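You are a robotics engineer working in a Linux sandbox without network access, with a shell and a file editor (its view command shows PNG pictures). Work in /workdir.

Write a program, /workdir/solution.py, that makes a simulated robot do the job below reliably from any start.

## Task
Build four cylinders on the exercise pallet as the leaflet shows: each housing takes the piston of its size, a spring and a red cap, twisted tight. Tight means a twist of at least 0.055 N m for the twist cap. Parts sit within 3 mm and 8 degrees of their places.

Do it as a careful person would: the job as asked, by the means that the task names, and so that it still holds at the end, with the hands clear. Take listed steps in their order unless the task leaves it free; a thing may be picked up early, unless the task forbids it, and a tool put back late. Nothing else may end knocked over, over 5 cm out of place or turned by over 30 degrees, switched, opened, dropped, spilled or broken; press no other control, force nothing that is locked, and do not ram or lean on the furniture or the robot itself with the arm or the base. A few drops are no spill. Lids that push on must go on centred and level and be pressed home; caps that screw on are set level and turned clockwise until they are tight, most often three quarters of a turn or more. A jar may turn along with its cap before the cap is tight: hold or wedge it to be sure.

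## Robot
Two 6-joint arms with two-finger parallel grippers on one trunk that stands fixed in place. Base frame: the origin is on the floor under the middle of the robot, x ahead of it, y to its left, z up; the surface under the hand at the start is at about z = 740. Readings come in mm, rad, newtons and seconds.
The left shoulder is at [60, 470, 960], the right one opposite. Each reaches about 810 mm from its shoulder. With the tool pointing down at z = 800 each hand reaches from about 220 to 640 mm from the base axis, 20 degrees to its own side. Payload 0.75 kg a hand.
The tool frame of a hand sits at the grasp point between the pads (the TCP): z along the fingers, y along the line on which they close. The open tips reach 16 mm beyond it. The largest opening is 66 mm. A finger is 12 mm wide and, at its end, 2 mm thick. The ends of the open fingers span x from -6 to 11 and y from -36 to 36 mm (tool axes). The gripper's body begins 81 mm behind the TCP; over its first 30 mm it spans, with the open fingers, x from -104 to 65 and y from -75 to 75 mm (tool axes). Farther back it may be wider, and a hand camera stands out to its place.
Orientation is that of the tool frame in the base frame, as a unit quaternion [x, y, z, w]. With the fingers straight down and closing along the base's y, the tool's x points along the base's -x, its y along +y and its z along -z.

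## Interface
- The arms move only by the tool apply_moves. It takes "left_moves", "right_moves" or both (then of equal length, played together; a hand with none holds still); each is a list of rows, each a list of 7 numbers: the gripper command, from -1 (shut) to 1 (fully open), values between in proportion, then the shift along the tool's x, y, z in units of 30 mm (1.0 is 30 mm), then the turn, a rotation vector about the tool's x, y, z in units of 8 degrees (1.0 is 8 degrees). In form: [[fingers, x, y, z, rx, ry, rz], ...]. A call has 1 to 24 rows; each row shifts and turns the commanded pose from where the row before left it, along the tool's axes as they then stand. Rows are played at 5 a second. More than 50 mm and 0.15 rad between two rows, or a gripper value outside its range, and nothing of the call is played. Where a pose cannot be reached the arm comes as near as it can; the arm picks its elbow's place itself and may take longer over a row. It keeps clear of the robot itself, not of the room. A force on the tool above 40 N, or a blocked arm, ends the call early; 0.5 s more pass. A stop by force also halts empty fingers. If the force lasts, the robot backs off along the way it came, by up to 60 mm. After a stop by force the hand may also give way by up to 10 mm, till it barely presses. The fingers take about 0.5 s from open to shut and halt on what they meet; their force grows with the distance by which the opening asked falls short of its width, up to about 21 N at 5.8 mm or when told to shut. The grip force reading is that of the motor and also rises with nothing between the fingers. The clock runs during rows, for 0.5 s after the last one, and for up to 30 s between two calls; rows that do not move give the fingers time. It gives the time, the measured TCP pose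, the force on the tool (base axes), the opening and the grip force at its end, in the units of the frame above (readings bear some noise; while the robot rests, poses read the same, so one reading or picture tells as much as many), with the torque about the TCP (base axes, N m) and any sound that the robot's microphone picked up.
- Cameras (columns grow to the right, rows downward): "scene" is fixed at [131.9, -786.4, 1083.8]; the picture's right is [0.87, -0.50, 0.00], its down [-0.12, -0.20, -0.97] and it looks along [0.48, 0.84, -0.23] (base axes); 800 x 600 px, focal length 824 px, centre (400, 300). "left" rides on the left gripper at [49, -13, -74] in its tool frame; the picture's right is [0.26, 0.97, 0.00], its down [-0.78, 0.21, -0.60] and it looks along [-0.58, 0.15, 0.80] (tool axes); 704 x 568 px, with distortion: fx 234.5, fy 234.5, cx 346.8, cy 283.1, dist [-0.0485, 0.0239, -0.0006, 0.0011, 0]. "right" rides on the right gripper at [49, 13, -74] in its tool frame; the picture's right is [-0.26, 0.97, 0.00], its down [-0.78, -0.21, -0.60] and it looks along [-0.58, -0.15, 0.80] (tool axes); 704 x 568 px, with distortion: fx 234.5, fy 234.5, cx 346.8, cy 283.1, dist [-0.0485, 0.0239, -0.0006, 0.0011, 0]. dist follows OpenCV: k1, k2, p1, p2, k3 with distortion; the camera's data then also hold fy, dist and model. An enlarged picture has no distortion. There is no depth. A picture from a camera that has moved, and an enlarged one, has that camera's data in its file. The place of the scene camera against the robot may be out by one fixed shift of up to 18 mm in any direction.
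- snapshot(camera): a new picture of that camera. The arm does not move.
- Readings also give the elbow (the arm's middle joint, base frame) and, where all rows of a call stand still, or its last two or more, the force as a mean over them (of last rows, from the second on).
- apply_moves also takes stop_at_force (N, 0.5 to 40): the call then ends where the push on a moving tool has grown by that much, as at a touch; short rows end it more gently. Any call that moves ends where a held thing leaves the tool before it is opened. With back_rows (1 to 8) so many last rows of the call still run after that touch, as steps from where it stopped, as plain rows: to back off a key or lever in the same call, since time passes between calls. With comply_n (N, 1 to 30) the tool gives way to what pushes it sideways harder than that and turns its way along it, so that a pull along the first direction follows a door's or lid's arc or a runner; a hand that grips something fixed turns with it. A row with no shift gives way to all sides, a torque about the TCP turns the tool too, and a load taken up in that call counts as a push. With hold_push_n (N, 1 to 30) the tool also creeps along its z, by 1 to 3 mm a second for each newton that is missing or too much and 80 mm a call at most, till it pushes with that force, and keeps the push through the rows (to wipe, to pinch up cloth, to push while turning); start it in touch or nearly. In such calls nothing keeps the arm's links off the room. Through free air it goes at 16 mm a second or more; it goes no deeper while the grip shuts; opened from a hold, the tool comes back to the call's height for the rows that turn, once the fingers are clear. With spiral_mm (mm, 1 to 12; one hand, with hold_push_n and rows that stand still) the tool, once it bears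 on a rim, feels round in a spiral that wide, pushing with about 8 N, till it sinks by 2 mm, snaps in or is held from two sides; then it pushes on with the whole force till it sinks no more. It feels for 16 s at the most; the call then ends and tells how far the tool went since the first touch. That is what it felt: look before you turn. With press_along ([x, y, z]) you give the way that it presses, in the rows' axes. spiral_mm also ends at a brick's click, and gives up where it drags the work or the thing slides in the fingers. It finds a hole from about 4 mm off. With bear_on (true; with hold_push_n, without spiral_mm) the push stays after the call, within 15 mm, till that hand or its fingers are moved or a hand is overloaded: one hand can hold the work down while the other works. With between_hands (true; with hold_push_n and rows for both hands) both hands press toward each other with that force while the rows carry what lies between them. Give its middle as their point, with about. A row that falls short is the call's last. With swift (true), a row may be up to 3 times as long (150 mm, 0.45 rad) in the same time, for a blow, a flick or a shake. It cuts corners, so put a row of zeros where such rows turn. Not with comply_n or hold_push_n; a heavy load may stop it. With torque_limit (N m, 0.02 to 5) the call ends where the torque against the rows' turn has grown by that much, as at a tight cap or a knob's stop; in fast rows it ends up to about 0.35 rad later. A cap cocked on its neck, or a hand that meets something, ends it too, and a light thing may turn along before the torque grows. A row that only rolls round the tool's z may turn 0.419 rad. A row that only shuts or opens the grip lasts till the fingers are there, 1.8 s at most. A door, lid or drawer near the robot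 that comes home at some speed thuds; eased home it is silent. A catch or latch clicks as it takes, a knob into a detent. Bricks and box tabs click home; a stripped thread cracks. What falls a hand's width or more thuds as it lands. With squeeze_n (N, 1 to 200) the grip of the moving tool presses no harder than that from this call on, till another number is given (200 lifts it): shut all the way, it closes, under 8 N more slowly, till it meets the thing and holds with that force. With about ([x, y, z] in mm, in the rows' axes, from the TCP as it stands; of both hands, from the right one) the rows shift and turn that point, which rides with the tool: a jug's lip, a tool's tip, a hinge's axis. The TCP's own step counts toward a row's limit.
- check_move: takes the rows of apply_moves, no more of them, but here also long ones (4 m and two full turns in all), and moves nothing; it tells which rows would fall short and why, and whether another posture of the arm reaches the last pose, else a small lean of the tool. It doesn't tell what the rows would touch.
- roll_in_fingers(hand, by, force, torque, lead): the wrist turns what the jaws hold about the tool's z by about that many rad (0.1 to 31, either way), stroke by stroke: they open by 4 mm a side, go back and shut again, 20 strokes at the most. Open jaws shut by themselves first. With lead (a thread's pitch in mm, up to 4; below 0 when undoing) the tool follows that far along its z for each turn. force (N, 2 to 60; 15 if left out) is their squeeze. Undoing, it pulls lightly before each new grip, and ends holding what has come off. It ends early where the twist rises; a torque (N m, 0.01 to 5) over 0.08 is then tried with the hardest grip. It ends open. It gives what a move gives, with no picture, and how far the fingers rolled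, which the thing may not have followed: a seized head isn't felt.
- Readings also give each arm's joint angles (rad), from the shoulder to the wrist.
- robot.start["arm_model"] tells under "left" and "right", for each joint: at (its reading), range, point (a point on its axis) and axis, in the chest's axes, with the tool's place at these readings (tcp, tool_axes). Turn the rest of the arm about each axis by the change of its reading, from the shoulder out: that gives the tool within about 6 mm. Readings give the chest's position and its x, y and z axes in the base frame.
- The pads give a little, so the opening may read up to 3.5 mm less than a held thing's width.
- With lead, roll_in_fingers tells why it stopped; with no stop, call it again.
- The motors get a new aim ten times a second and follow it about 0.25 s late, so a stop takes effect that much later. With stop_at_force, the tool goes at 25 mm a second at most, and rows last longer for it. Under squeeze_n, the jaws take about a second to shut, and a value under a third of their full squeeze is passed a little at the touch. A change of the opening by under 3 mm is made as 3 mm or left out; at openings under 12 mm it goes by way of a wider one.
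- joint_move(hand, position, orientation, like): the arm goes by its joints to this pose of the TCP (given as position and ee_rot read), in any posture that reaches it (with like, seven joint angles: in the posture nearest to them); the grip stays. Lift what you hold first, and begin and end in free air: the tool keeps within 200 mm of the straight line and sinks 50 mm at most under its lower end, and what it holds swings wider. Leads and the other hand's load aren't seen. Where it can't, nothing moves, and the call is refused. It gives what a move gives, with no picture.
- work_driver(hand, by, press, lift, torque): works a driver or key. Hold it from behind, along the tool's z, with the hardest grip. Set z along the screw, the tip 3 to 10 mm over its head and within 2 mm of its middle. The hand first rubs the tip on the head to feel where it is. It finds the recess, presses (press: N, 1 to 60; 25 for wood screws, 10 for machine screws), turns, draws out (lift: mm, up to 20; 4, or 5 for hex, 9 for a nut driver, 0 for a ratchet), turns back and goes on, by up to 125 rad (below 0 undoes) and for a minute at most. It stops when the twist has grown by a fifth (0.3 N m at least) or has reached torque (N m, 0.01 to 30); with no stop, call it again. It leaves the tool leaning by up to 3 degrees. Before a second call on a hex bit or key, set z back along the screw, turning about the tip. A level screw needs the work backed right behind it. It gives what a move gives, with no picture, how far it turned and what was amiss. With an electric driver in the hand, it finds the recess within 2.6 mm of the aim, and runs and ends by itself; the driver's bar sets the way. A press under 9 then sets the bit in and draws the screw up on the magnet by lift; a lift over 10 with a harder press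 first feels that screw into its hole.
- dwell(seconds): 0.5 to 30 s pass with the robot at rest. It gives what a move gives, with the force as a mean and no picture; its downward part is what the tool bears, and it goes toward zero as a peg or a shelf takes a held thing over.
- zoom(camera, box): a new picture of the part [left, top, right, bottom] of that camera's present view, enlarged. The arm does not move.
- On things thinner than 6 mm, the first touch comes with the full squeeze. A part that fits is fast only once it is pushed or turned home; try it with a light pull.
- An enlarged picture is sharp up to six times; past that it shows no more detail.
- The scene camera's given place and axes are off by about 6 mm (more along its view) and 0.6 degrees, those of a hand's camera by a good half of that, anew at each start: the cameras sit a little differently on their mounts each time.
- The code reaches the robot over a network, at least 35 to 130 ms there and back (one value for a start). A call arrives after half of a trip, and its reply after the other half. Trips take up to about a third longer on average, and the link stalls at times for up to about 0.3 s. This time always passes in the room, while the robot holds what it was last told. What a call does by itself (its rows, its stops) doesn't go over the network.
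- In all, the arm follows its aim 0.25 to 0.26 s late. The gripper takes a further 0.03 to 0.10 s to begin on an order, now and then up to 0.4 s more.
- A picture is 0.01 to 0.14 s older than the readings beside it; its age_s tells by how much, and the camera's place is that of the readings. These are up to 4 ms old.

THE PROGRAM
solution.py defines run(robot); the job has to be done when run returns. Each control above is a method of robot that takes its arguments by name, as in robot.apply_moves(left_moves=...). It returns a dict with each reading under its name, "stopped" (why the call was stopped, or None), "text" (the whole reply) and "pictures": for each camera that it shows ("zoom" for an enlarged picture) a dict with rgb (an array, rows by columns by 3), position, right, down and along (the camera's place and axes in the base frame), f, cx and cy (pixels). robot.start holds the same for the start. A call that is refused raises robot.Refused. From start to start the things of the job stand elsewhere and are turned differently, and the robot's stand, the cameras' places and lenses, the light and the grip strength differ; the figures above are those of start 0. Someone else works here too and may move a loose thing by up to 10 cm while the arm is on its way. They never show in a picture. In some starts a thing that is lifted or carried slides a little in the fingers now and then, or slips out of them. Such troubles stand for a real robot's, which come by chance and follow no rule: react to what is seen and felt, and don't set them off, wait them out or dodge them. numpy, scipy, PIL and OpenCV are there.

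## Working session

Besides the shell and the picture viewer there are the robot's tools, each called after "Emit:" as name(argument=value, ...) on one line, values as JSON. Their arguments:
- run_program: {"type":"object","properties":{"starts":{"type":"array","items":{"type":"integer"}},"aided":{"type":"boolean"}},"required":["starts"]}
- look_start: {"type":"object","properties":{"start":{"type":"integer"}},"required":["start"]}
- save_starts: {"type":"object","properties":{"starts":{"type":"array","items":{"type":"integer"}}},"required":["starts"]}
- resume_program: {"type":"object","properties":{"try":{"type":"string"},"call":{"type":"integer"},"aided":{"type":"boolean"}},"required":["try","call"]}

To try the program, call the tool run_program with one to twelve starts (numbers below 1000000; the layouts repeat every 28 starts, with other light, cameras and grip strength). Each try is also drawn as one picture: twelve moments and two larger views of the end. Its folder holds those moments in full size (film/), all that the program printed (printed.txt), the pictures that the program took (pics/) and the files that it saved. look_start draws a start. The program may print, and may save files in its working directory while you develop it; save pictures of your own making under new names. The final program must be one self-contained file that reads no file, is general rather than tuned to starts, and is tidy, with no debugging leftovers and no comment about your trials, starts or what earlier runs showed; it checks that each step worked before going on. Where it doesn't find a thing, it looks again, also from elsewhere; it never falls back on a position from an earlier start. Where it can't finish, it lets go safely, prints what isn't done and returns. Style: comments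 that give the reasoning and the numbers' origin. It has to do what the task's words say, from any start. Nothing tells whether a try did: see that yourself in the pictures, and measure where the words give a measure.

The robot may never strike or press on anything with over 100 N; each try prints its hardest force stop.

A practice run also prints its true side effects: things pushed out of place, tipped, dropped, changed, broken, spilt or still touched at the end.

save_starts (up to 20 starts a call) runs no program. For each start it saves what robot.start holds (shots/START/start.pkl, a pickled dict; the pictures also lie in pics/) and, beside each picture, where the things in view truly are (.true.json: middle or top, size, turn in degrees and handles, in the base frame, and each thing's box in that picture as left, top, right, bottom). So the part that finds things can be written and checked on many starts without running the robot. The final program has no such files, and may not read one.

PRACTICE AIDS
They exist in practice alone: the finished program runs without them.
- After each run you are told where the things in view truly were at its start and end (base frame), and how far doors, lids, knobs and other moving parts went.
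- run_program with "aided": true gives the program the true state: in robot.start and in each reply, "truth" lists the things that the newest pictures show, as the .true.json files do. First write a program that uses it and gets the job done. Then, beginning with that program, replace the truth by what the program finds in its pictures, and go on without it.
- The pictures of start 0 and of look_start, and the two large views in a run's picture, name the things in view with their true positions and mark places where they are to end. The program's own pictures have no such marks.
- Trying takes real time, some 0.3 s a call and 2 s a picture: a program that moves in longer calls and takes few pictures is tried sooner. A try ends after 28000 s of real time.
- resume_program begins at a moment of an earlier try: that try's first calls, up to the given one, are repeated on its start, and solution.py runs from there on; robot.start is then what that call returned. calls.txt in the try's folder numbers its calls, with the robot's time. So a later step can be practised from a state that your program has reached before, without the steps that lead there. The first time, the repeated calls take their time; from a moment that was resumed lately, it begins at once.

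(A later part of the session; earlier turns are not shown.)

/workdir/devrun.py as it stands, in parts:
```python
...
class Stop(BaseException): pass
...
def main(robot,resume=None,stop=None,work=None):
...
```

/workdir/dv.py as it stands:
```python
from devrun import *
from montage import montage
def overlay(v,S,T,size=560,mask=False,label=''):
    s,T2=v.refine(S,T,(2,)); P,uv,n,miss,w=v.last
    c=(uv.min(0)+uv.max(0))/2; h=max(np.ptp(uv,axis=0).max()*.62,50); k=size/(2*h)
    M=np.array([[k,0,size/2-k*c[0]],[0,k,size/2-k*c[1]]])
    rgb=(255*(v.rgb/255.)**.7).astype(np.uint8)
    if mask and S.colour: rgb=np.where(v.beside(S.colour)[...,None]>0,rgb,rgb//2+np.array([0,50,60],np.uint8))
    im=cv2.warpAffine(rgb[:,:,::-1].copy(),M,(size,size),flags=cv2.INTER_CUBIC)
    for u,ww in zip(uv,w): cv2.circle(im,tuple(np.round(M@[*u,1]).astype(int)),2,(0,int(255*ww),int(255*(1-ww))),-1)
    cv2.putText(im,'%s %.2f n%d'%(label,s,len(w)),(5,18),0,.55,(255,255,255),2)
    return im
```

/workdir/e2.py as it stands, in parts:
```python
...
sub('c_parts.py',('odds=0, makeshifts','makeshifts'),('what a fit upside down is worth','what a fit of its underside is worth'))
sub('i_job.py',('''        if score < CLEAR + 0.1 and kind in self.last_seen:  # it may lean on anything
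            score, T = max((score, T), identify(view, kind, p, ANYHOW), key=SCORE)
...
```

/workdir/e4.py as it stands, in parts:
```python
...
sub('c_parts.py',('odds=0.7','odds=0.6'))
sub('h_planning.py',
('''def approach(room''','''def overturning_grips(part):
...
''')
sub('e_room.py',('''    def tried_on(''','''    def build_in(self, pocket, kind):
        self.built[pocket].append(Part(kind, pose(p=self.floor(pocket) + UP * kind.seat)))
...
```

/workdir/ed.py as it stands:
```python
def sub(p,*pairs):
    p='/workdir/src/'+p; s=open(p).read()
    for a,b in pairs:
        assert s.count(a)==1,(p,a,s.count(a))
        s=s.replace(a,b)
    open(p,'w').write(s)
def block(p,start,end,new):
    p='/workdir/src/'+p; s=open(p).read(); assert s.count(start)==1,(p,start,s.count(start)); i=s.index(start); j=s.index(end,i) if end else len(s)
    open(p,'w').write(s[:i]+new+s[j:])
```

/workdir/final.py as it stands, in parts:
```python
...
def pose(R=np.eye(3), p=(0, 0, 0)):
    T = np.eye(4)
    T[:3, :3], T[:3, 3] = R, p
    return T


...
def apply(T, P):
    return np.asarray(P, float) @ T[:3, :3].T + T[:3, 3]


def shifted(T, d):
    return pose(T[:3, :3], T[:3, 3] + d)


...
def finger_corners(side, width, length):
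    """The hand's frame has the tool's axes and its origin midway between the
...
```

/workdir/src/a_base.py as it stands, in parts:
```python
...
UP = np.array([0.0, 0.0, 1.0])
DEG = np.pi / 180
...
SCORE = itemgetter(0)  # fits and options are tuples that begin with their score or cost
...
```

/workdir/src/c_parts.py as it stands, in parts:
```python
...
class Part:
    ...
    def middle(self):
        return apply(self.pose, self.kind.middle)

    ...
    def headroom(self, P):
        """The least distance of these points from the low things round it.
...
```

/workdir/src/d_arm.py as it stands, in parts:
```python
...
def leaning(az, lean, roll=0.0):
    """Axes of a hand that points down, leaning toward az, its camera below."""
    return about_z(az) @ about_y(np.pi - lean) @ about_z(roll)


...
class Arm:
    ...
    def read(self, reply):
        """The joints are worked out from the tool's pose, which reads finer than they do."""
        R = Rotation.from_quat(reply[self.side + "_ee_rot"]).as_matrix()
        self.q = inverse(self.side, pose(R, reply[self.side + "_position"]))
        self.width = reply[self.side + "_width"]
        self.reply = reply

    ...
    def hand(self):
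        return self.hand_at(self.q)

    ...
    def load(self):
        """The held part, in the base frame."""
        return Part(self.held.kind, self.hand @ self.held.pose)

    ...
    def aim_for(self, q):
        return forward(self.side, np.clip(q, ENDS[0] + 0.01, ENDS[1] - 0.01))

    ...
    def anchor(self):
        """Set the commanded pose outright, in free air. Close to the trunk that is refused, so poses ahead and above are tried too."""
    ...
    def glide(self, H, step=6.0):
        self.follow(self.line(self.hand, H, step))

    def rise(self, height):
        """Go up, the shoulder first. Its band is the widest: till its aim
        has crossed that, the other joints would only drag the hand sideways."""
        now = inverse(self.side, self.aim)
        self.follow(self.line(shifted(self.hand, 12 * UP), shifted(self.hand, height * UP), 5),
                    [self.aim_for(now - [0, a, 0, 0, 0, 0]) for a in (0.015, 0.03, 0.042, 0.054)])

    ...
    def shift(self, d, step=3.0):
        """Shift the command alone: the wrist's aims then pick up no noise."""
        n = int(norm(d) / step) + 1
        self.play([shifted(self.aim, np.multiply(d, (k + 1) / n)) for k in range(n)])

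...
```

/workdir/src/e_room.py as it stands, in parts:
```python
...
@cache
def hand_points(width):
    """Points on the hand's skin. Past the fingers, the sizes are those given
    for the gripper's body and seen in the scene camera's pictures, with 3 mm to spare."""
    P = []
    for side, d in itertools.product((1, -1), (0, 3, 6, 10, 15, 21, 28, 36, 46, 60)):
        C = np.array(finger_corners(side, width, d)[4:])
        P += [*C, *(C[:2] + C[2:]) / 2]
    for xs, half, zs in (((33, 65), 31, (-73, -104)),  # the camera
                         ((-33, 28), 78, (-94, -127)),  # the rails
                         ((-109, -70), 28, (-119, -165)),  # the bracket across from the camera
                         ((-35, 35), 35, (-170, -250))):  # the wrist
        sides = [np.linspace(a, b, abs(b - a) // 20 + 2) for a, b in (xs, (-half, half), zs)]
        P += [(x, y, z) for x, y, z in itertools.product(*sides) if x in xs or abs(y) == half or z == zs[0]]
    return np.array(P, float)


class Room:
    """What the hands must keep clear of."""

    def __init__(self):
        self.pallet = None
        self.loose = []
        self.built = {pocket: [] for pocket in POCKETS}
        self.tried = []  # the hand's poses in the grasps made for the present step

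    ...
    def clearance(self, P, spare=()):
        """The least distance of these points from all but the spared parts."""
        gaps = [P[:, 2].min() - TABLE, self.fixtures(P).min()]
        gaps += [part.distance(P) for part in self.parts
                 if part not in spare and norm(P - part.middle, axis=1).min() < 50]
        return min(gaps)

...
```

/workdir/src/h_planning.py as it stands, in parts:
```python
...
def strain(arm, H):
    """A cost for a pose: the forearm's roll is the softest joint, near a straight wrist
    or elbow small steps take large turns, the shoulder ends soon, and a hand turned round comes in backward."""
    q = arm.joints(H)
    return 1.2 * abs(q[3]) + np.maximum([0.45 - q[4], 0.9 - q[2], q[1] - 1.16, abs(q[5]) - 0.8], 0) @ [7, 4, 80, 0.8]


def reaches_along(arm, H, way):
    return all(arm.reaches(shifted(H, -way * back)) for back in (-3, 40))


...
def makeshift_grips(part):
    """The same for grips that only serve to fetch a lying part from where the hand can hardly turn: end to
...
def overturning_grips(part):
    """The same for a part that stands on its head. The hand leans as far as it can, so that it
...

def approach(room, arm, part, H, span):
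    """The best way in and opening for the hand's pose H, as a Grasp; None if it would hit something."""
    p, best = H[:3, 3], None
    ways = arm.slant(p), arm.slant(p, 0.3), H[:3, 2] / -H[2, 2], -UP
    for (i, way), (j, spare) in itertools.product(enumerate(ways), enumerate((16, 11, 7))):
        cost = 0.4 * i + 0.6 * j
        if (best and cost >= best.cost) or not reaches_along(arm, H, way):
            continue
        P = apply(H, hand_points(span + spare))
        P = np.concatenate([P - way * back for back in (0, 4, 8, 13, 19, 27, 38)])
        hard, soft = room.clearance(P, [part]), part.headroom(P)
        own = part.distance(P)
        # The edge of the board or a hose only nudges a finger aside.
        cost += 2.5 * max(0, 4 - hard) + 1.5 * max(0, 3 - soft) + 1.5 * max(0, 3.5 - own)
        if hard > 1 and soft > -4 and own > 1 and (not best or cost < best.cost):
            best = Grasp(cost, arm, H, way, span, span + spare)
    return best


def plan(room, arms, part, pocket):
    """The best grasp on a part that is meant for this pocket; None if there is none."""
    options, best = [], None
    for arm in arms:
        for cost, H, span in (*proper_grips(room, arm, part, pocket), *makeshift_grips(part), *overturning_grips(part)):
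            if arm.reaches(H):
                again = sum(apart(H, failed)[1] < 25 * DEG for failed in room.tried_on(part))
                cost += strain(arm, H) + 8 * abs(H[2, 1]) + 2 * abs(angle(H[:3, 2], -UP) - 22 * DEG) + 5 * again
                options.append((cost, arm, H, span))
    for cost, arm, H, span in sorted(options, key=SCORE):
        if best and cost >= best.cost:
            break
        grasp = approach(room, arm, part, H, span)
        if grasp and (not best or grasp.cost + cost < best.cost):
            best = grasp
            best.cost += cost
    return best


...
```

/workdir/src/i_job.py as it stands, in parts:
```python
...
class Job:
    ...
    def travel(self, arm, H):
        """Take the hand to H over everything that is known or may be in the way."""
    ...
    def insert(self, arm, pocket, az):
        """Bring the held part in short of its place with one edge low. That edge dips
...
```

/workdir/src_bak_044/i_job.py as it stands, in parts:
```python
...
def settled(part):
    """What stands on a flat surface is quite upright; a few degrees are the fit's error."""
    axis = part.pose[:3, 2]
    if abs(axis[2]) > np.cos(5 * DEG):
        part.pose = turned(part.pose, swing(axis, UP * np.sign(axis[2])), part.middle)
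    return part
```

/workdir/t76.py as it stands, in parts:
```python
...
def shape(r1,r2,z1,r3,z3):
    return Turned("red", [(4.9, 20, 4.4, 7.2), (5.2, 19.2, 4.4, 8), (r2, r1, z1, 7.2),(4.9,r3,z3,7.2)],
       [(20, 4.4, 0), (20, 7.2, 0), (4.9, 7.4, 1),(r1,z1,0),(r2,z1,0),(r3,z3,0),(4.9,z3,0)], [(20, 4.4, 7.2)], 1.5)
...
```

Emit:
resume_program(try="067_start342", call=488)

```text
start 342: the program ran to its end; ended at 781 s after 2 calls; force stops 0; side effects: cy right is still touched; picture: runs/068_start342/film.png
truly, at the start (base frame, mm): narrow housing middle [534.0, 274.0, 760.0], turned 76.0 degrees; narrow piston middle [458.0, 213.0, 746.0], turned -53.0 degrees; piston spring middle [666.0, -68.0, 747.0], turned -6.0 degrees; wide housing middle [549.0, 426.0, 760.0], turned 33.0 degrees; wide piston middle [456.0, 439.0, 755.0], turned -18.0 degrees; piston spring middle [663.0, -251.0, 756.0], turned 169.0 degrees; wide housing middle [632.0, 377.0, 760.0], turned 165.0 degrees; wide piston middle [597.0, 237.0, 760.0], turned 100.0 degrees; piston spring middle [442.0, -214.0, 747.0], turned 92.0 degrees; wide housing middle [640.0, 307.0, 760.0], turned -4.0 degrees; wide piston middle [483.0, 398.0, 760.0], turned 158.0 degrees; piston spring middle [448.0, -287.0, 747.0], turned 92.0 degrees; twist cap middle [610.0, -126.0, 762.0], turned -90.0 degrees; twist cap middle [610.0, -195.0, 762.0], turned -65.0 degrees; twist cap middle [610.0, -265.0, 762.0], turned -40.0 degrees; twist cap middle [610.0, -334.0, 762.0], turned -15.0 degrees
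truly, at the end (base frame, mm): narrow housing middle [577.0, 68.0, 801.0], turned 40.0 degrees; narrow piston middle [577.0, 68.0, 804.0], turned 11.0 degrees; piston spring middle [666.0, -68.0, 747.0], turned -6.0 degrees; wide housing middle [576.0, 0.0, 801.0], turned -115.0 degrees; wide piston middle [465.0, 1.0, 804.0], turned -103.0 degrees; piston spring middle [663.0, -251.0, 756.0], turned 169.0 degrees; wide housing middle [465.0, 2.0, 801.0], turned 115.0 degrees; wide piston middle [576.0, 0.0, 804.0], turned 17.0 degrees; piston spring middle [577.0, 69.0, 804.0], turned -140.0 degrees; wide housing middle [465.0, 68.0, 801.0], turned -35.0 degrees; wide piston middle [465.0, 68.0, 804.0], turned 107.0 degrees; piston spring middle [576.0, -1.0, 804.0], turned -147.0 degrees; twist cap middle [610.0, -126.0, 762.0], turned -90.0 degrees; twist cap middle [610.0, -195.0, 762.0], turned -65.0 degrees; twist cap middle [610.0, -265.0, 762.0], turned -40.0 degrees; twist cap middle [610.0, -334.0, 762.0], turned -15.0 degrees
{'right_position': [648.7, -51.4, 769.2], 'right_ee_rot': [0.882, 0.208, 0.416, -0.073], 'right_force': [-7.2, -6.5, 12.8], 'right_ft_torque': [-0.62, 1.26, 0.02], 'right_width': 34.7, 'right_gripper_force': 0.0, 'right_joint angles': [0.675, 1.176, 0.0, 0.815, -0.625, 0.358, -2.431], 'right_elbow': [294.0, -283.0, 1019.9]}
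```

View /workdir/v/m.png

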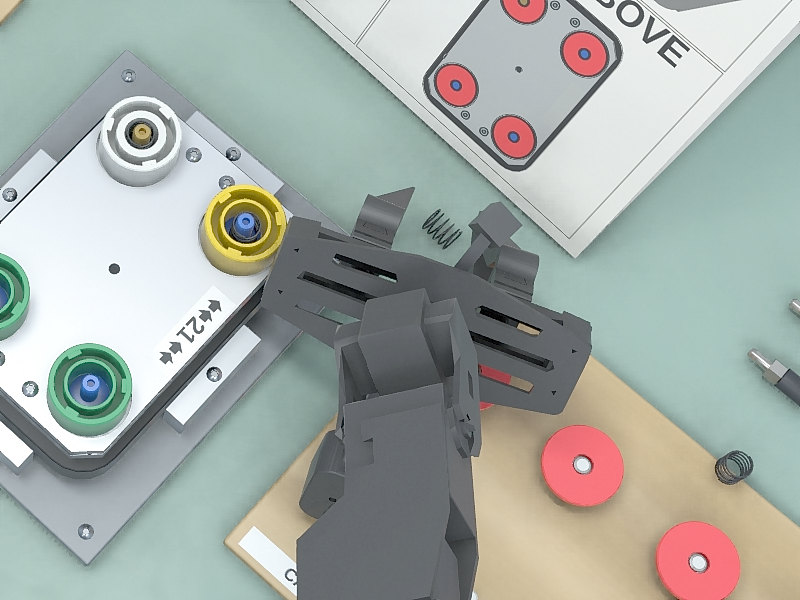

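```bash
cd /workdir && cat > solution.py <<'E'
import sys; sys.path.insert(0,'/workdir')
import devrun
from devrun import *
def work(job):
    arm=job.arms[1]; job.arm=arm; arm.read(arm.robot.start); arm.aim=arm.aim_for(arm.q+arm.sag); arm.adrift=True
    arm.aim=shifted(arm.aim,[0,0,40]); arm.anchor(); arm.opening=35
    job.travel(arm,arm.home)
    hp=hand_points(35)
    for lean in (-50,-55,-62,-70,52,58,66):
        opts=[]
        for az in range(0,360,10):
            R=leaning(az*DEG,lean*DEG); P=hp@R.T; low=P[P[:,2]<P[:,2].min()+.1].mean(0)
            H=pose(R,np.array([350,-40,740])-low)
            Q=apply(shifted(H,10*UP),hp)
            if reaches_along(arm,H,-UP) and job.room.clearance(Q)>9.5: opts.append((strain(arm,H),az,H))
        if not opts: print(lean,'none'); continue
        c,az,H=min(opts,key=SCORE)
        job.travel(arm,shifted(H,40*UP)); arm.glide(shifted(H,16*UP),4)
        out=[]; lag=None
        for i in range(20):
            arm.shift(-2*UP); z=apply(arm.hand,hp)[:,2].min()-740
            lag=lag if lag is not None else arm.lag
            out.append('%.1f'%z)
            if arm.lag>lag+9: break
        print(lean,az,'lean now %.1f'%(np.arccos(-arm.hand[2,2])/DEG),'tips %.1f'%(arm.hand[2,3]-740),*out[-8:])
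        arm.rise(40); job.travel(arm,arm.home)
    raise Stop()
def run(robot): devrun.main(robot,resume='067_start342/ck_2_near_right.pkl',work=work)
E
```

```text
(no output)
```

Emit:
resume_program(try="067_start342", call=488)

```text
start 342: the program ran to its end; ended at 989 s after 128 calls; force stops 0; side effects: none; picture: runs/069_start342/film.png
truly, at the start (base frame, mm): narrow housing middle [534.0, 274.0, 760.0], turned 76.0 degrees; narrow piston middle [458.0, 213.0, 746.0], turned -53.0 degrees; piston spring middle [666.0, -68.0, 747.0], turned -6.0 degrees; wide housing middle [549.0, 426.0, 760.0], turned 33.0 degrees; wide piston middle [456.0, 439.0, 755.0], turned -18.0 degrees; piston spring middle [663.0, -251.0, 756.0], turned 169.0 degrees; wide housing middle [632.0, 377.0, 760.0], turned 165.0 degrees; wide piston middle [597.0, 237.0, 760.0], turned 100.0 degrees; piston spring middle [442.0, -214.0, 747.0], turned 92.0 degrees; wide housing middle [640.0, 307.0, 760.0], turned -4.0 degrees; wide piston middle [483.0, 398.0, 760.0], turned 158.0 degrees; piston spring middle [448.0, -287.0, 747.0], turned 92.0 degrees; twist cap middle [610.0, -126.0, 762.0], turned -90.0 degrees; twist cap middle [610.0, -195.0, 762.0], turned -65.0 degrees; twist cap middle [610.0, -265.0, 762.0], turned -40.0 degrees; twist cap middle [610.0, -334.0, 762.0], turned -15.0 degrees
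truly, at the end (base frame, mm): narrow housing middle [577.0, 68.0, 801.0], turned 40.0 degrees; narrow piston middle [577.0, 68.0, 804.0], turned 11.0 degrees; piston spring middle [666.0, -68.0, 747.0], turned -6.0 degrees; wide housing middle [576.0, 0.0, 801.0], turned -115.0 degrees; wide piston middle [465.0, 1.0, 804.0], turned -103.0 degrees; piston spring middle [662.0, -252.0, 756.0], turned 170.0 degrees; wide housing middle [465.0, 2.0, 801.0], turned 115.0 degrees; wide piston middle [576.0, 0.0, 804.0], turned 17.0 degrees; piston spring middle [577.0, 69.0, 804.0], turned -140.0 degrees; wide housing middle [465.0, 68.0, 801.0], turned -35.0 degrees; wide piston middle [465.0, 68.0, 804.0], turned 107.0 degrees; piston spring middle [576.0, -1.0, 804.0], turned -147.0 degrees; twist cap middle [608.0, -127.0, 762.0], turned -90.0 degrees; twist cap middle [609.0, -196.0, 762.0], turned -65.0 degrees; twist cap middle [609.0, -266.0, 762.0], turned -40.0 degrees; twist cap middle [609.0, -335.0, 762.0], turned -15.0 degrees
-50 50 lean now 49.9 tips 8.9 5.9 3.1 2.2 2.1 2.4 2.3 2.0 2.1
-55 50 lean now 54.5 tips 21.7 2.8 1.3 1.7 1.5 2.1 2.0 1.6 1.9
-62 30 lean now 61.6 tips 40.2 4.8 3.2 1.4 1.0 0.9 0.8 1.1 0.8
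-70 0 lean now 69.4 tips 62.2 4.5 2.0 1.5 1.6 1.5 1.6 1.3 1.2
52 170 lean now 52.6 tips 5.3 3.9 1.7 -0.6 -1.0 -1.1 -1.5 -1.7 -2.0
58 160 lean now 58.7 tips 5.7 -7.3 -8.4 -10.5 -10.7 -10.9 -11.0 -11.5 -11.8
66 150 lean now 66.1 tips 15.7 -9.9 -12.2 -13.6 -13.7 -14.2 -14.8 -15.0 -15.3
stop
calls 652 real 118
```

```bash
cd /workdir && grep -n "hand_points" src/*.py | cut -c1-170; python3 - <<'E'
from ed import *
block('e_room.py','''@cache
def hand_points''','''class Room:''','''@cache
def hand_points(arm, width):
    """Points on the hand's skin. Past the fingers, the sizes are those given for the gripper's
    body, seen in the scene camera's pictures or felt against the table, with 3 mm to spare."""
    P = []
    for side, d in itertools.product((1, -1), (0, 3, 6, 10, 15, 21, 28, 36, 46, 60)):
        C = np.array(finger_corners(side, width, d)[4:])
        P += [*C, *(C[:2] + C[2:]) / 2]
    for xs, ys, zs in (((33, 59), (-31, 7) if arm.side == "left" else (-7, 31), (-77, -104)),  # the camera
                       ((-33, 28), (-78, 78), (-94, -127)),  # the rails
                       ((-112, -70), (-28, 28), (-117, -165)),  # the bracket across from the camera
                       ((-35, 35), (-35, 35), (-170, -250))):  # the wrist
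        sides = [np.linspace(a, b, abs(b - a) // 20 + 2) for a, b in (xs, ys, zs)]
        P += [(x, y, z) for x, y, z in itertools.product(*sides) if x in xs or y in ys or z == zs[0]]
    return np.array(P, float)


''')
import re
for f in ('g_calibration.py','h_planning.py','i_job.py'):
    p='/workdir/src/'+f; s=open(p).read(); s=s.replace('hand_points(','hand_points(arm, '); open(p,'w').write(s)
sub('h_planning.py',
('''def approach(room''','''def high_grips(part):
    """The same for a standing part that is hard to get at, as behind the pallet: by its top, and sought in finer steps."""
    top = apply(part.pose, UP * (part.kind.shape.height - 3))
    for az, lean in itertools.product(range(0, 360, 3), range(34, 55, 2) if part.pose[2, 2] > 0.9 and part.kind is not CAP else ()):
        for R in (leaning(az * DEG, lean * DEG), leaning(az * DEG, -lean * DEG)):
            yield 26, pose(R, top + 2 * R[:, 2]), part.kind.width


def approach(room'''),
('''*makeshift_grips(part), *overturning_grips(part)):''','''*makeshift_grips(part), *overturning_grips(part), *high_grips(part)):'''))
E
cat > t100.py <<'E'
from dv import *
for run in ('050_start202','051_start230','054_start258','060_start286','066_start342','067_start342'):
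    job=load(run+'/ck_2_near_left.pkl'); room=job.room; room.tried=[]
    ps=[p for p in room.loose if p.kind is SPRING and norm(p.middle[:2]-[666,-68])<12]
    if not ps:
        try: job=load(run+'/ck_2_near_right.pkl'); room=job.room; room.tried=[]; ps=[p for p in room.loose if p.kind is SPRING and norm(p.middle[:2]-[666,-68])<12]
        except Exception: pass
    if not ps: print(run,'-'); continue
    p=ps[0]; settled(p,p.middle+200*UP,0)
    for i in range(3):
        g=plan(room,job.arms,p,'near right')
        if not g: print(run,None); break
        H=g.hand; hp=hand_points(g.arm,int(g.opening)); P=apply(H,hp)
        print(run,p.middle,'cost %.1f lean %.0f az %.0f cam %s span %d hard %.1f soft %.1f body low %.1f'%(g.cost,np.arccos(-H[2,2])/DEG,np.arctan2(H[1,2],H[0,2])/DEG,'below' if H[2,0]<0 else 'above',g.span,room.clearance(P,[p]),p.headroom(P),P[120:,2].min()))
        room.tried+= [H]*3
E
python3 t100.py
```

```text
src/e_room.py:11:def hand_points(width):
src/g_calibration.py:16:        if arm.reaches(H) and apply(H, hand_points(66))[:, 0].min() > BODY:
src/h_planning.py:57:        if room.clearance(apply(H, hand_points(kind.width + 14)), room.built[pocket]) > 3:
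src/h_planning.py:121:        P = apply(H, hand_points(span + spare))
src/h_planning.py:168:                            and room.clearance(apply(H, hand_points(arm.span + 14))) > 1.2), key=lambda H: strain(arm, H))
src/h_planning.py:196:               and room.clearance(apply(H, hand_points(SPREAD)), room.built[pocket]) > 3 for H in (poses[0], poses[-1])):
src/i_job.py:32:        P = hand_points(round(arm.opening if arm.held is None else arm.span))
src/i_job.py:240:                    and self.room.clearance(apply(H, hand_points(grasp.opening)), [part]) > 0):
050_start202 None
051_start230 -
054_start258 -
060_start286 -
066_start342 -
067_start342 [662.1 -67.7 746.8] cost 46.1 lean 49 az 22 cam below span 19 hard 1.2 soft 1.9 body low 752.0
067_start342 [662.1 -67.7 746.8] cost 61.1 lean 49 az 22 cam below span 19 hard 1.2 soft 1.9 body low 752.0
067_start342 [662.1 -67.7 746.8] cost 76.1 lean 49 az 22 cam below span 19 hard 1.2 soft 1.9 body low 752.0
```

```bash
cd /workdir && ls && wc -l src/*.py && cat go.sh && cat t100.py
```

```text
L.sh
__pycache__
bench.py
bench2.py
build.py
cal.py
crop.py
dev.py
devrun.py
dv.py
e1.py
e2.py
e3.py
e4.py
e45.py
e47.py
e48.py
ed.py
ends.py
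exp.py
final.py
go.sh
kin_t.py
lg.sh
lst.py
mk.py
montage.py
o0.txt
o1.txt
off.pkl
old
ov.py
pics
runs
shots
sm.sh
sol_065.py
solution.py
src
src_bak_044
src_bak_049
src_bak_050
src_bak_051
src_bak_054
src_bak_060
src_bak_062
src_bak_065
src_bak_066
st.py
start0
t1.py
t10.py
t100.py
t11.py
t12.py
t13.py
t14.py
t15.py
t16.py
t17.py
t18.py
t19.py
t2.py
t20.py
t21.py
t22.py
t3.py
t30.py
t31.py
t32.py
t33.py
t34.py
t35.py
t4.py
t40.py
t41.py
t44.py
t49.py
t5.py
t50.py
t6.py
t60.py
t61.py
t62.py
t63.py
t64.py
t65.py
t66.py
t67.py
t68.py
t7.py
t70.py
t71.pkl
t71.py
t72.py
t73.py
t74.py
t75.py
t76.py
t77.py
t78.py
t79.py
t8.py
t80.py
t81.py
t82.py
t83.py
t84.py
t85.py
t86.py
t87.py
t88.py
t89.py
t9.py
t90.py
t91.py
t92.py
t93.py
t94.py
t95.py
t96.py
t97.py
t98.py
t99.py
tw.py
v
vis.py
vt.py
x1.py
x2.py
x3.py
  115 src/a_base.py
  310 src/b_vision.py
  158 src/c_parts.py
  280 src/d_arm.py
   66 src/e_room.py
  155 src/f_finding.py
  133 src/g_calibration.py
  209 src/h_planning.py
  537 src/i_job.py
 1963 total
#!/bin/bash
# go.sh [resume-run ck] stop
if [ $# -ge 3 ]; then R="resume='$1/ck_$2.pkl',"; grep "===== ${2//_/ }" runs/$1/log.txt; S=$3; else R=""; S=$1; fi
printf "import sys; sys.path.insert(0,'/workdir')\nimport devrun\ndef run(robot): devrun.main(robot,${R}stop='$S')\n" > /workdir/solution.py
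cd /workdir; python3 -c "import devrun"
from dv import *
for run in ('050_start202','051_start230','054_start258','060_start286','066_start342','067_start342'):
    job=load(run+'/ck_2_near_left.pkl'); room=job.room; room.tried=[]
    ps=[p for p in room.loose if p.kind is SPRING and norm(p.middle[:2]-[666,-68])<12]
    if not ps:
        try: job=load(run+'/ck_2_near_right.pkl'); room=job.room; room.tried=[]; ps=[p for p in room.loose if p.kind is SPRING and norm(p.middle[:2]-[666,-68])<12]
        except Exception: pass
    if not ps: print(run,'-'); continue
    p=ps[0]; settled(p,p.middle+200*UP,0)
    for i in range(3):
        g=plan(room,job.arms,p,'near right')
        if not g: print(run,None); break
        H=g.hand; hp=hand_points(g.arm,int(g.opening)); P=apply(H,hp)
        print(run,p.middle,'cost %.1f lean %.0f az %.0f cam %s span %d hard %.1f soft %.1f body low %.1f'%(g.cost,np.arccos(-H[2,2])/DEG,np.arctan2(H[1,2],H[0,2])/DEG,'below' if H[2,0]<0 else 'above',g.span,room.clearance(P,[p]),p.headroom(P),P[120:,2].min()))
        room.tried+= [H]*3
```

```bash
cd /workdir && cat src/h_planning.py
```

```text
from g_calibration import *  # DEV
# ---------------------------------------------------------------- planning
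# The fingers always close across a part's axis. What counts then is the pitch,
# the angle between the hand and that axis: it is the hand's lean once the part
# is upright, and the far pockets are within reach only with a good lean.

PRESS = 22.0  # N on a cap while it is turned; with the joints' friction it stays short of the stop at 40
SPREAD = 28  # the fingers' opening on a cap's top, which leaves each 4 mm to its edge
STAGES = ((-175, 0), (-175, -65), (-175, 65), (-230, 0))  # bare table that both arms reach, from the pallet


@dataclass
class Grasp:
    cost: float
    arm: Arm
    hand: np.ndarray
    way: np.ndarray  # the way in, per mm of height
    span: float
    opening: float


def gripping(kind, turn, pitch, past):
    """The hand's pose in the part's frame."""
    R = leaning(turn, pitch)
    return pose(R, UP * kind.grip + R @ [-kind.aside * np.sin(pitch), 0, past])


def carrying(X, foot, az, tilt, toward):
    """The pose of a hand that leans toward az and puts the foot of a part
    held as X there, the part's top tipped toward another azimuth."""
    R = swing(X[:3, 2], UP)
    R = rot(tilt * level(toward + np.pi / 2)) @ about_z(az + np.pi / 2 - np.arctan2(R[1, 1], R[0, 1])) @ R
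    return pose(R, foot - R @ X[:3, 3])


def strain(arm, H):
    """A cost for a pose: the forearm's roll is the softest joint, near a straight wrist
    or elbow small steps take large turns, the shoulder ends soon, and a hand turned round comes in backward."""
    q = arm.joints(H)
    return 1.2 * abs(q[3]) + np.maximum([0.45 - q[4], 0.9 - q[2], q[1] - 1.16, abs(q[5]) - 0.8], 0) @ [7, 4, 80, 0.8]


def reaches_along(arm, H, way):
    return all(arm.reaches(shifted(H, -way * back)) for back in (-3, 40))


def way_in(room, arm, kind, X, pocket):
    """The best (cost, azimuth of the hand) for setting in a part held as X; None if there is none."""
    floor, options = room.floor(pocket), []
    for turn in np.arange(-70, 71, 10) * DEG:
        az = arm.bearing(floor) + turn
        H = carrying(X, floor + UP * kind.safe, az, kind.dip, arm.bearing(floor))
        lean = angle(H[:3, 2], -UP) / DEG  # past 50 degrees the camera is too low to see into the housing
        if lean < 50 and reaches_along(arm, H, arm.slant(floor)):
            options.append((2 * abs(turn) + strain(arm, H) + 0.4 * max(0, lean - 40), az, H))
    for cost, az, H in sorted(options, key=SCORE):
        if room.clearance(apply(H, hand_points(arm, kind.width + 14)), room.built[pocket]) > 3:
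            return cost, az
    return None


def frames(part):
    """The part's frame with its y level; for a spring, with either end as its top."""
    axis = part.pose[:3, 2]
    for z in (axis, -axis) if part.kind is SPRING else (axis,):
        y = unit(np.cross(UP, z)) if abs(z[2]) < 0.9999 else np.array([0, 1.0, 0])
        yield pose(np.c_[np.cross(y, z), y, z], part.middle - z * part.kind.middle[2])


def proper_grips(room, arm, part, pocket):
    """The hand's poses that take the part as it is set in, as (cost of the way onward, pose, width)."""
    kind = part.kind
    past = -3 if kind in ROD_ENDS and part.lowest > PLATE - 10 else kind.past  # a piston wedged in its bore shows only its end
    # Straight in if it can be, and with some degrees to spare; else by way of
    # the table, where a part can be stood up, or at the least turned round.
    direct = {pitch: way_in(room, arm, kind, inv(gripping(kind, 0, pitch * DEG, past)), pocket) for pitch in range(5, 60, 5)}
    onward = {pitch: 22 for pitch in range(-110, 111, 10)}
    onward |= {pitch: 12 + 0.2 * max(0, abs(pitch - 25) - 30) for pitch in range(-30, 71, 5)}
    onward |= {pitch: route[0] + (12, 1, 0)[sum(bool(direct.get(pitch + d)) for d in (-5, 5))]
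               for pitch, route in direct.items() if route}
    for F, turn, pitch in itertools.product(frames(part), range(0, 360, 15), onward):
        H = F @ gripping(kind, turn * DEG, pitch * DEG, past)
        lean = angle(H[:3, 2], -UP)
        if lean < 53 * DEG and abs(H[2, 1]) < 0.52:  # else the camera or a fingertip would touch the table
            if part.lies:  # a leaning fingertip then reaches low enough with its corner
                H = F @ gripping(kind, turn * DEG, pitch * DEG, kind.past * (1 - np.sin(lean) - abs(H[2, 1])))
            yield onward[pitch], H, kind.width


def makeshift_grips(part):
    """The same for grips that only serve to fetch a lying part from where the hand can hardly turn: end to
    end, or on a piston's disc. The fingers close on a level line, their lower corners 2.2 mm over the table.
    If they close askew, the part turns or is held by its corners."""
    heading = np.arctan2(part.pose[1, 2], part.pose[0, 2])
    leans = np.outer([1, -1], [10, 20, 30, 35, 40, 43, 45, 47, 49]).ravel() * DEG
    for (height, span, turn), side, askew, lean in itertools.product(
            part.kind.makeshifts if part.lies else (), (0, 180), range(-42, 43, 7), leans):
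        az = heading + (turn + side + askew) * DEG
        p = apply(part.pose, UP * height) + 4 * np.sin(lean) * level(az)
        p[2] = max(part.lowest + 2.2 + 5.05 * abs(np.sin(lean)), 0 if turn else p[2] - 3)
        yield 26 + 0.008 * askew ** 2, pose(leaning(az, lean), p), span


def overturning_grips(part):
    """The same for a part that stands on its head. The hand leans as far as it can, so that it
    can turn the part by a right angle. The fingertips' lower corners are just past the part's axis."""
    for az, lean in itertools.product(range(0, 360, 15), (-48, -45, -42, 42, 45, 48) if part.flipped else ()):
        R, ahead = leaning(az * DEG, lean * DEG), np.sign(lean)
        corner = np.array([*part.middle[:2], part.lowest + 2.2]) + 0.5 * ahead * level(az * DEG)
        yield 26 + (48 - abs(lean)) / 2, pose(R, corner - 5.05 * ahead * R[:, 0]), part.kind.width


def high_grips(part):
    """The same for a standing part that is hard to get at, as behind the pallet: by its top, and sought in finer steps."""
    top = apply(part.pose, UP * (part.kind.shape.height - 3))
    for az, lean in itertools.product(range(0, 360, 3), range(34, 55, 2) if part.pose[2, 2] > 0.9 and part.kind is not CAP else ()):
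        for R in (leaning(az * DEG, lean * DEG), leaning(az * DEG, -lean * DEG)):
            yield 26, pose(R, top + 2 * R[:, 2]), part.kind.width


def approach(room, arm, part, H, span):
    """The best way in and opening for the hand's pose H, as a Grasp; None if it would hit something."""
    p, best = H[:3, 3], None
    ways = arm.slant(p), arm.slant(p, 0.3), H[:3, 2] / -H[2, 2], -UP
    for (i, way), (j, spare) in itertools.product(enumerate(ways), enumerate((16, 11, 7))):
        cost = 0.4 * i + 0.6 * j
        if (best and cost >= best.cost) or not reaches_along(arm, H, way):
            continue
        P = apply(H, hand_points(arm, span + spare))
        P = np.concatenate([P - way * back for back in (0, 4, 8, 13, 19, 27, 38)])
        hard, soft = room.clearance(P, [part]), part.headroom(P)
        own = part.distance(P)
        # The edge of the board or a hose only nudges a finger aside.
        cost += 2.5 * max(0, 4 - hard) + 1.5 * max(0, 3 - soft) + 1.5 * max(0, 3.5 - own)
        if hard > 1 and soft > -4 and own > 1 and (not best or cost < best.cost):
            best = Grasp(cost, arm, H, way, span, span + spare)
    return best


def plan(room, arms, part, pocket):
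    """The best grasp on a part that is meant for this pocket; None if there is none."""
    options, best = [], None
    for arm in arms:
        for cost, H, span in (*proper_grips(room, arm, part, pocket), *makeshift_grips(part), *overturning_grips(part), *high_grips(part)):
            if arm.reaches(H):
                again = sum(apart(H, failed)[1] < 25 * DEG for failed in room.tried_on(part))
                cost += strain(arm, H) + 8 * abs(H[2, 1]) + 2 * abs(angle(H[:3, 2], -UP) - 22 * DEG) + 5 * again
                options.append((cost, arm, H, span))
    for cost, arm, H, span in sorted(options, key=SCORE):
        if best and cost >= best.cost:
            break
        grasp = approach(room, arm, part, H, span)
        if grasp and (not best or grasp.cost + cost < best.cost):
            best = grasp
            best.cost += cost
    return best


def way_down(room, arms, arm, pocket):
    """The hand's pose that sets the held part down on the table for a better
    grasp: on its foot, or so nearly that it rights itself, or else lying."""
    kind, X = arm.held.kind, arm.held.pose
    stages = [apply(room.pallet, [x, y, TABLE - PLATE]) for x, y in STAGES]
    space = [min([70] + [norm(part.middle - p) for part in room.loose]) for p in stages]
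    stages = [p for p, free in zip(stages, space) if free == max(space)]
    lying = sorted(itertools.product(range(-16, 33, 8), range(-36, 37, 12)), key=norm)
    standing = [(tilt, 0) for tilt in range(0, kind.rights + 1, 6)]
    for tilt, spin in standing + [(kind.tilts[-1][0] + more, spin) for more, spin in lying]:
        stands = tilt <= kind.rights
        R = about_y(tilt * DEG) @ about_z(spin * DEG - np.arctan2(X[2, 1], X[2, 0]))  # tipped so as to bring the hand upright
        options = []
        for stage in stages if stands else stages[:1]:
            parts = [Part(kind, pose(about_z(az * DEG) @ R, stage)) for az in range(0, 360, 20)]
            poses = [shifted(part.pose, UP * (TABLE - part.lowest)) @ inv(X) for part in parts]
            poses = sorted((H for H in poses if reaches_along(arm, H, -UP)
                            and room.clearance(apply(H, hand_points(arm, arm.span + 14))) > 1.2), key=lambda H: strain(arm, H))
            for H in poses[:1] if stands else poses:  # a standing part is the same from all sides
                grasp = plan(room, arms, Part(kind, pose(p=stage) if stands else H @ X), pocket)
                options.append((strain(arm, H) + (grasp.cost if grasp else 99), H))
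        if options:
            return min(options, key=SCORE)[1]
    return None


def lookout(room, arms, pocket):
    """An arm and its pose for a slanting look into a pocket's housing, between the fingers. The first arm is preferred."""
    top, options = room.floor(pocket) + 25 * UP, []
    for arm, lean in itertools.product(arms, range(15, 45, 5)):
        R = leaning(arm.bearing(top), lean * DEG)
        H = pose(R, top - 50 * R[:, 2])
        if arm.reaches(H):
            options.append((lean + 8 * strain(arm, H) + 7 * arms.index(arm), arm, H))
    return min(options, key=SCORE)[1:]


def strokes(room, arms, pocket):
    """The arm, and its poses 4 degrees apart, for turning this pocket's cap by 56 degrees
    clockwise. The first arm is preferred. A leaning fingertip bears with its lower corner."""
    top, options = apply(room.built[pocket][-1].pose, UP * CAP.shape.height), []
    for arm, lean in itertools.product(arms, range(15, 51, 5)):
        axes = [leaning(arm.bearing(top) + turn * DEG, lean * DEG) for turn in range(28, -29, -4)]
        poses = [pose(R, top - R @ [5.05, 0, 0]) for R in axes]
        if all(reaches_along(arm, H, arm.slant(top)) and within(inverse(arm.side, arm.bearing_down(H, PRESS)), RANGES)
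               and room.clearance(apply(H, hand_points(arm, SPREAD)), room.built[pocket]) > 3 for H in (poses[0], poses[-1])):
            cost = max(strain(arm, H) for H in poses) + abs(lean - 25) * DEG + 1.5 * arms.index(arm)
            options.append((cost, arm, poses))
    if not options:
        raise Unfinished("neither hand can twist a cap")
    return min(options, key=SCORE)[1:]
```

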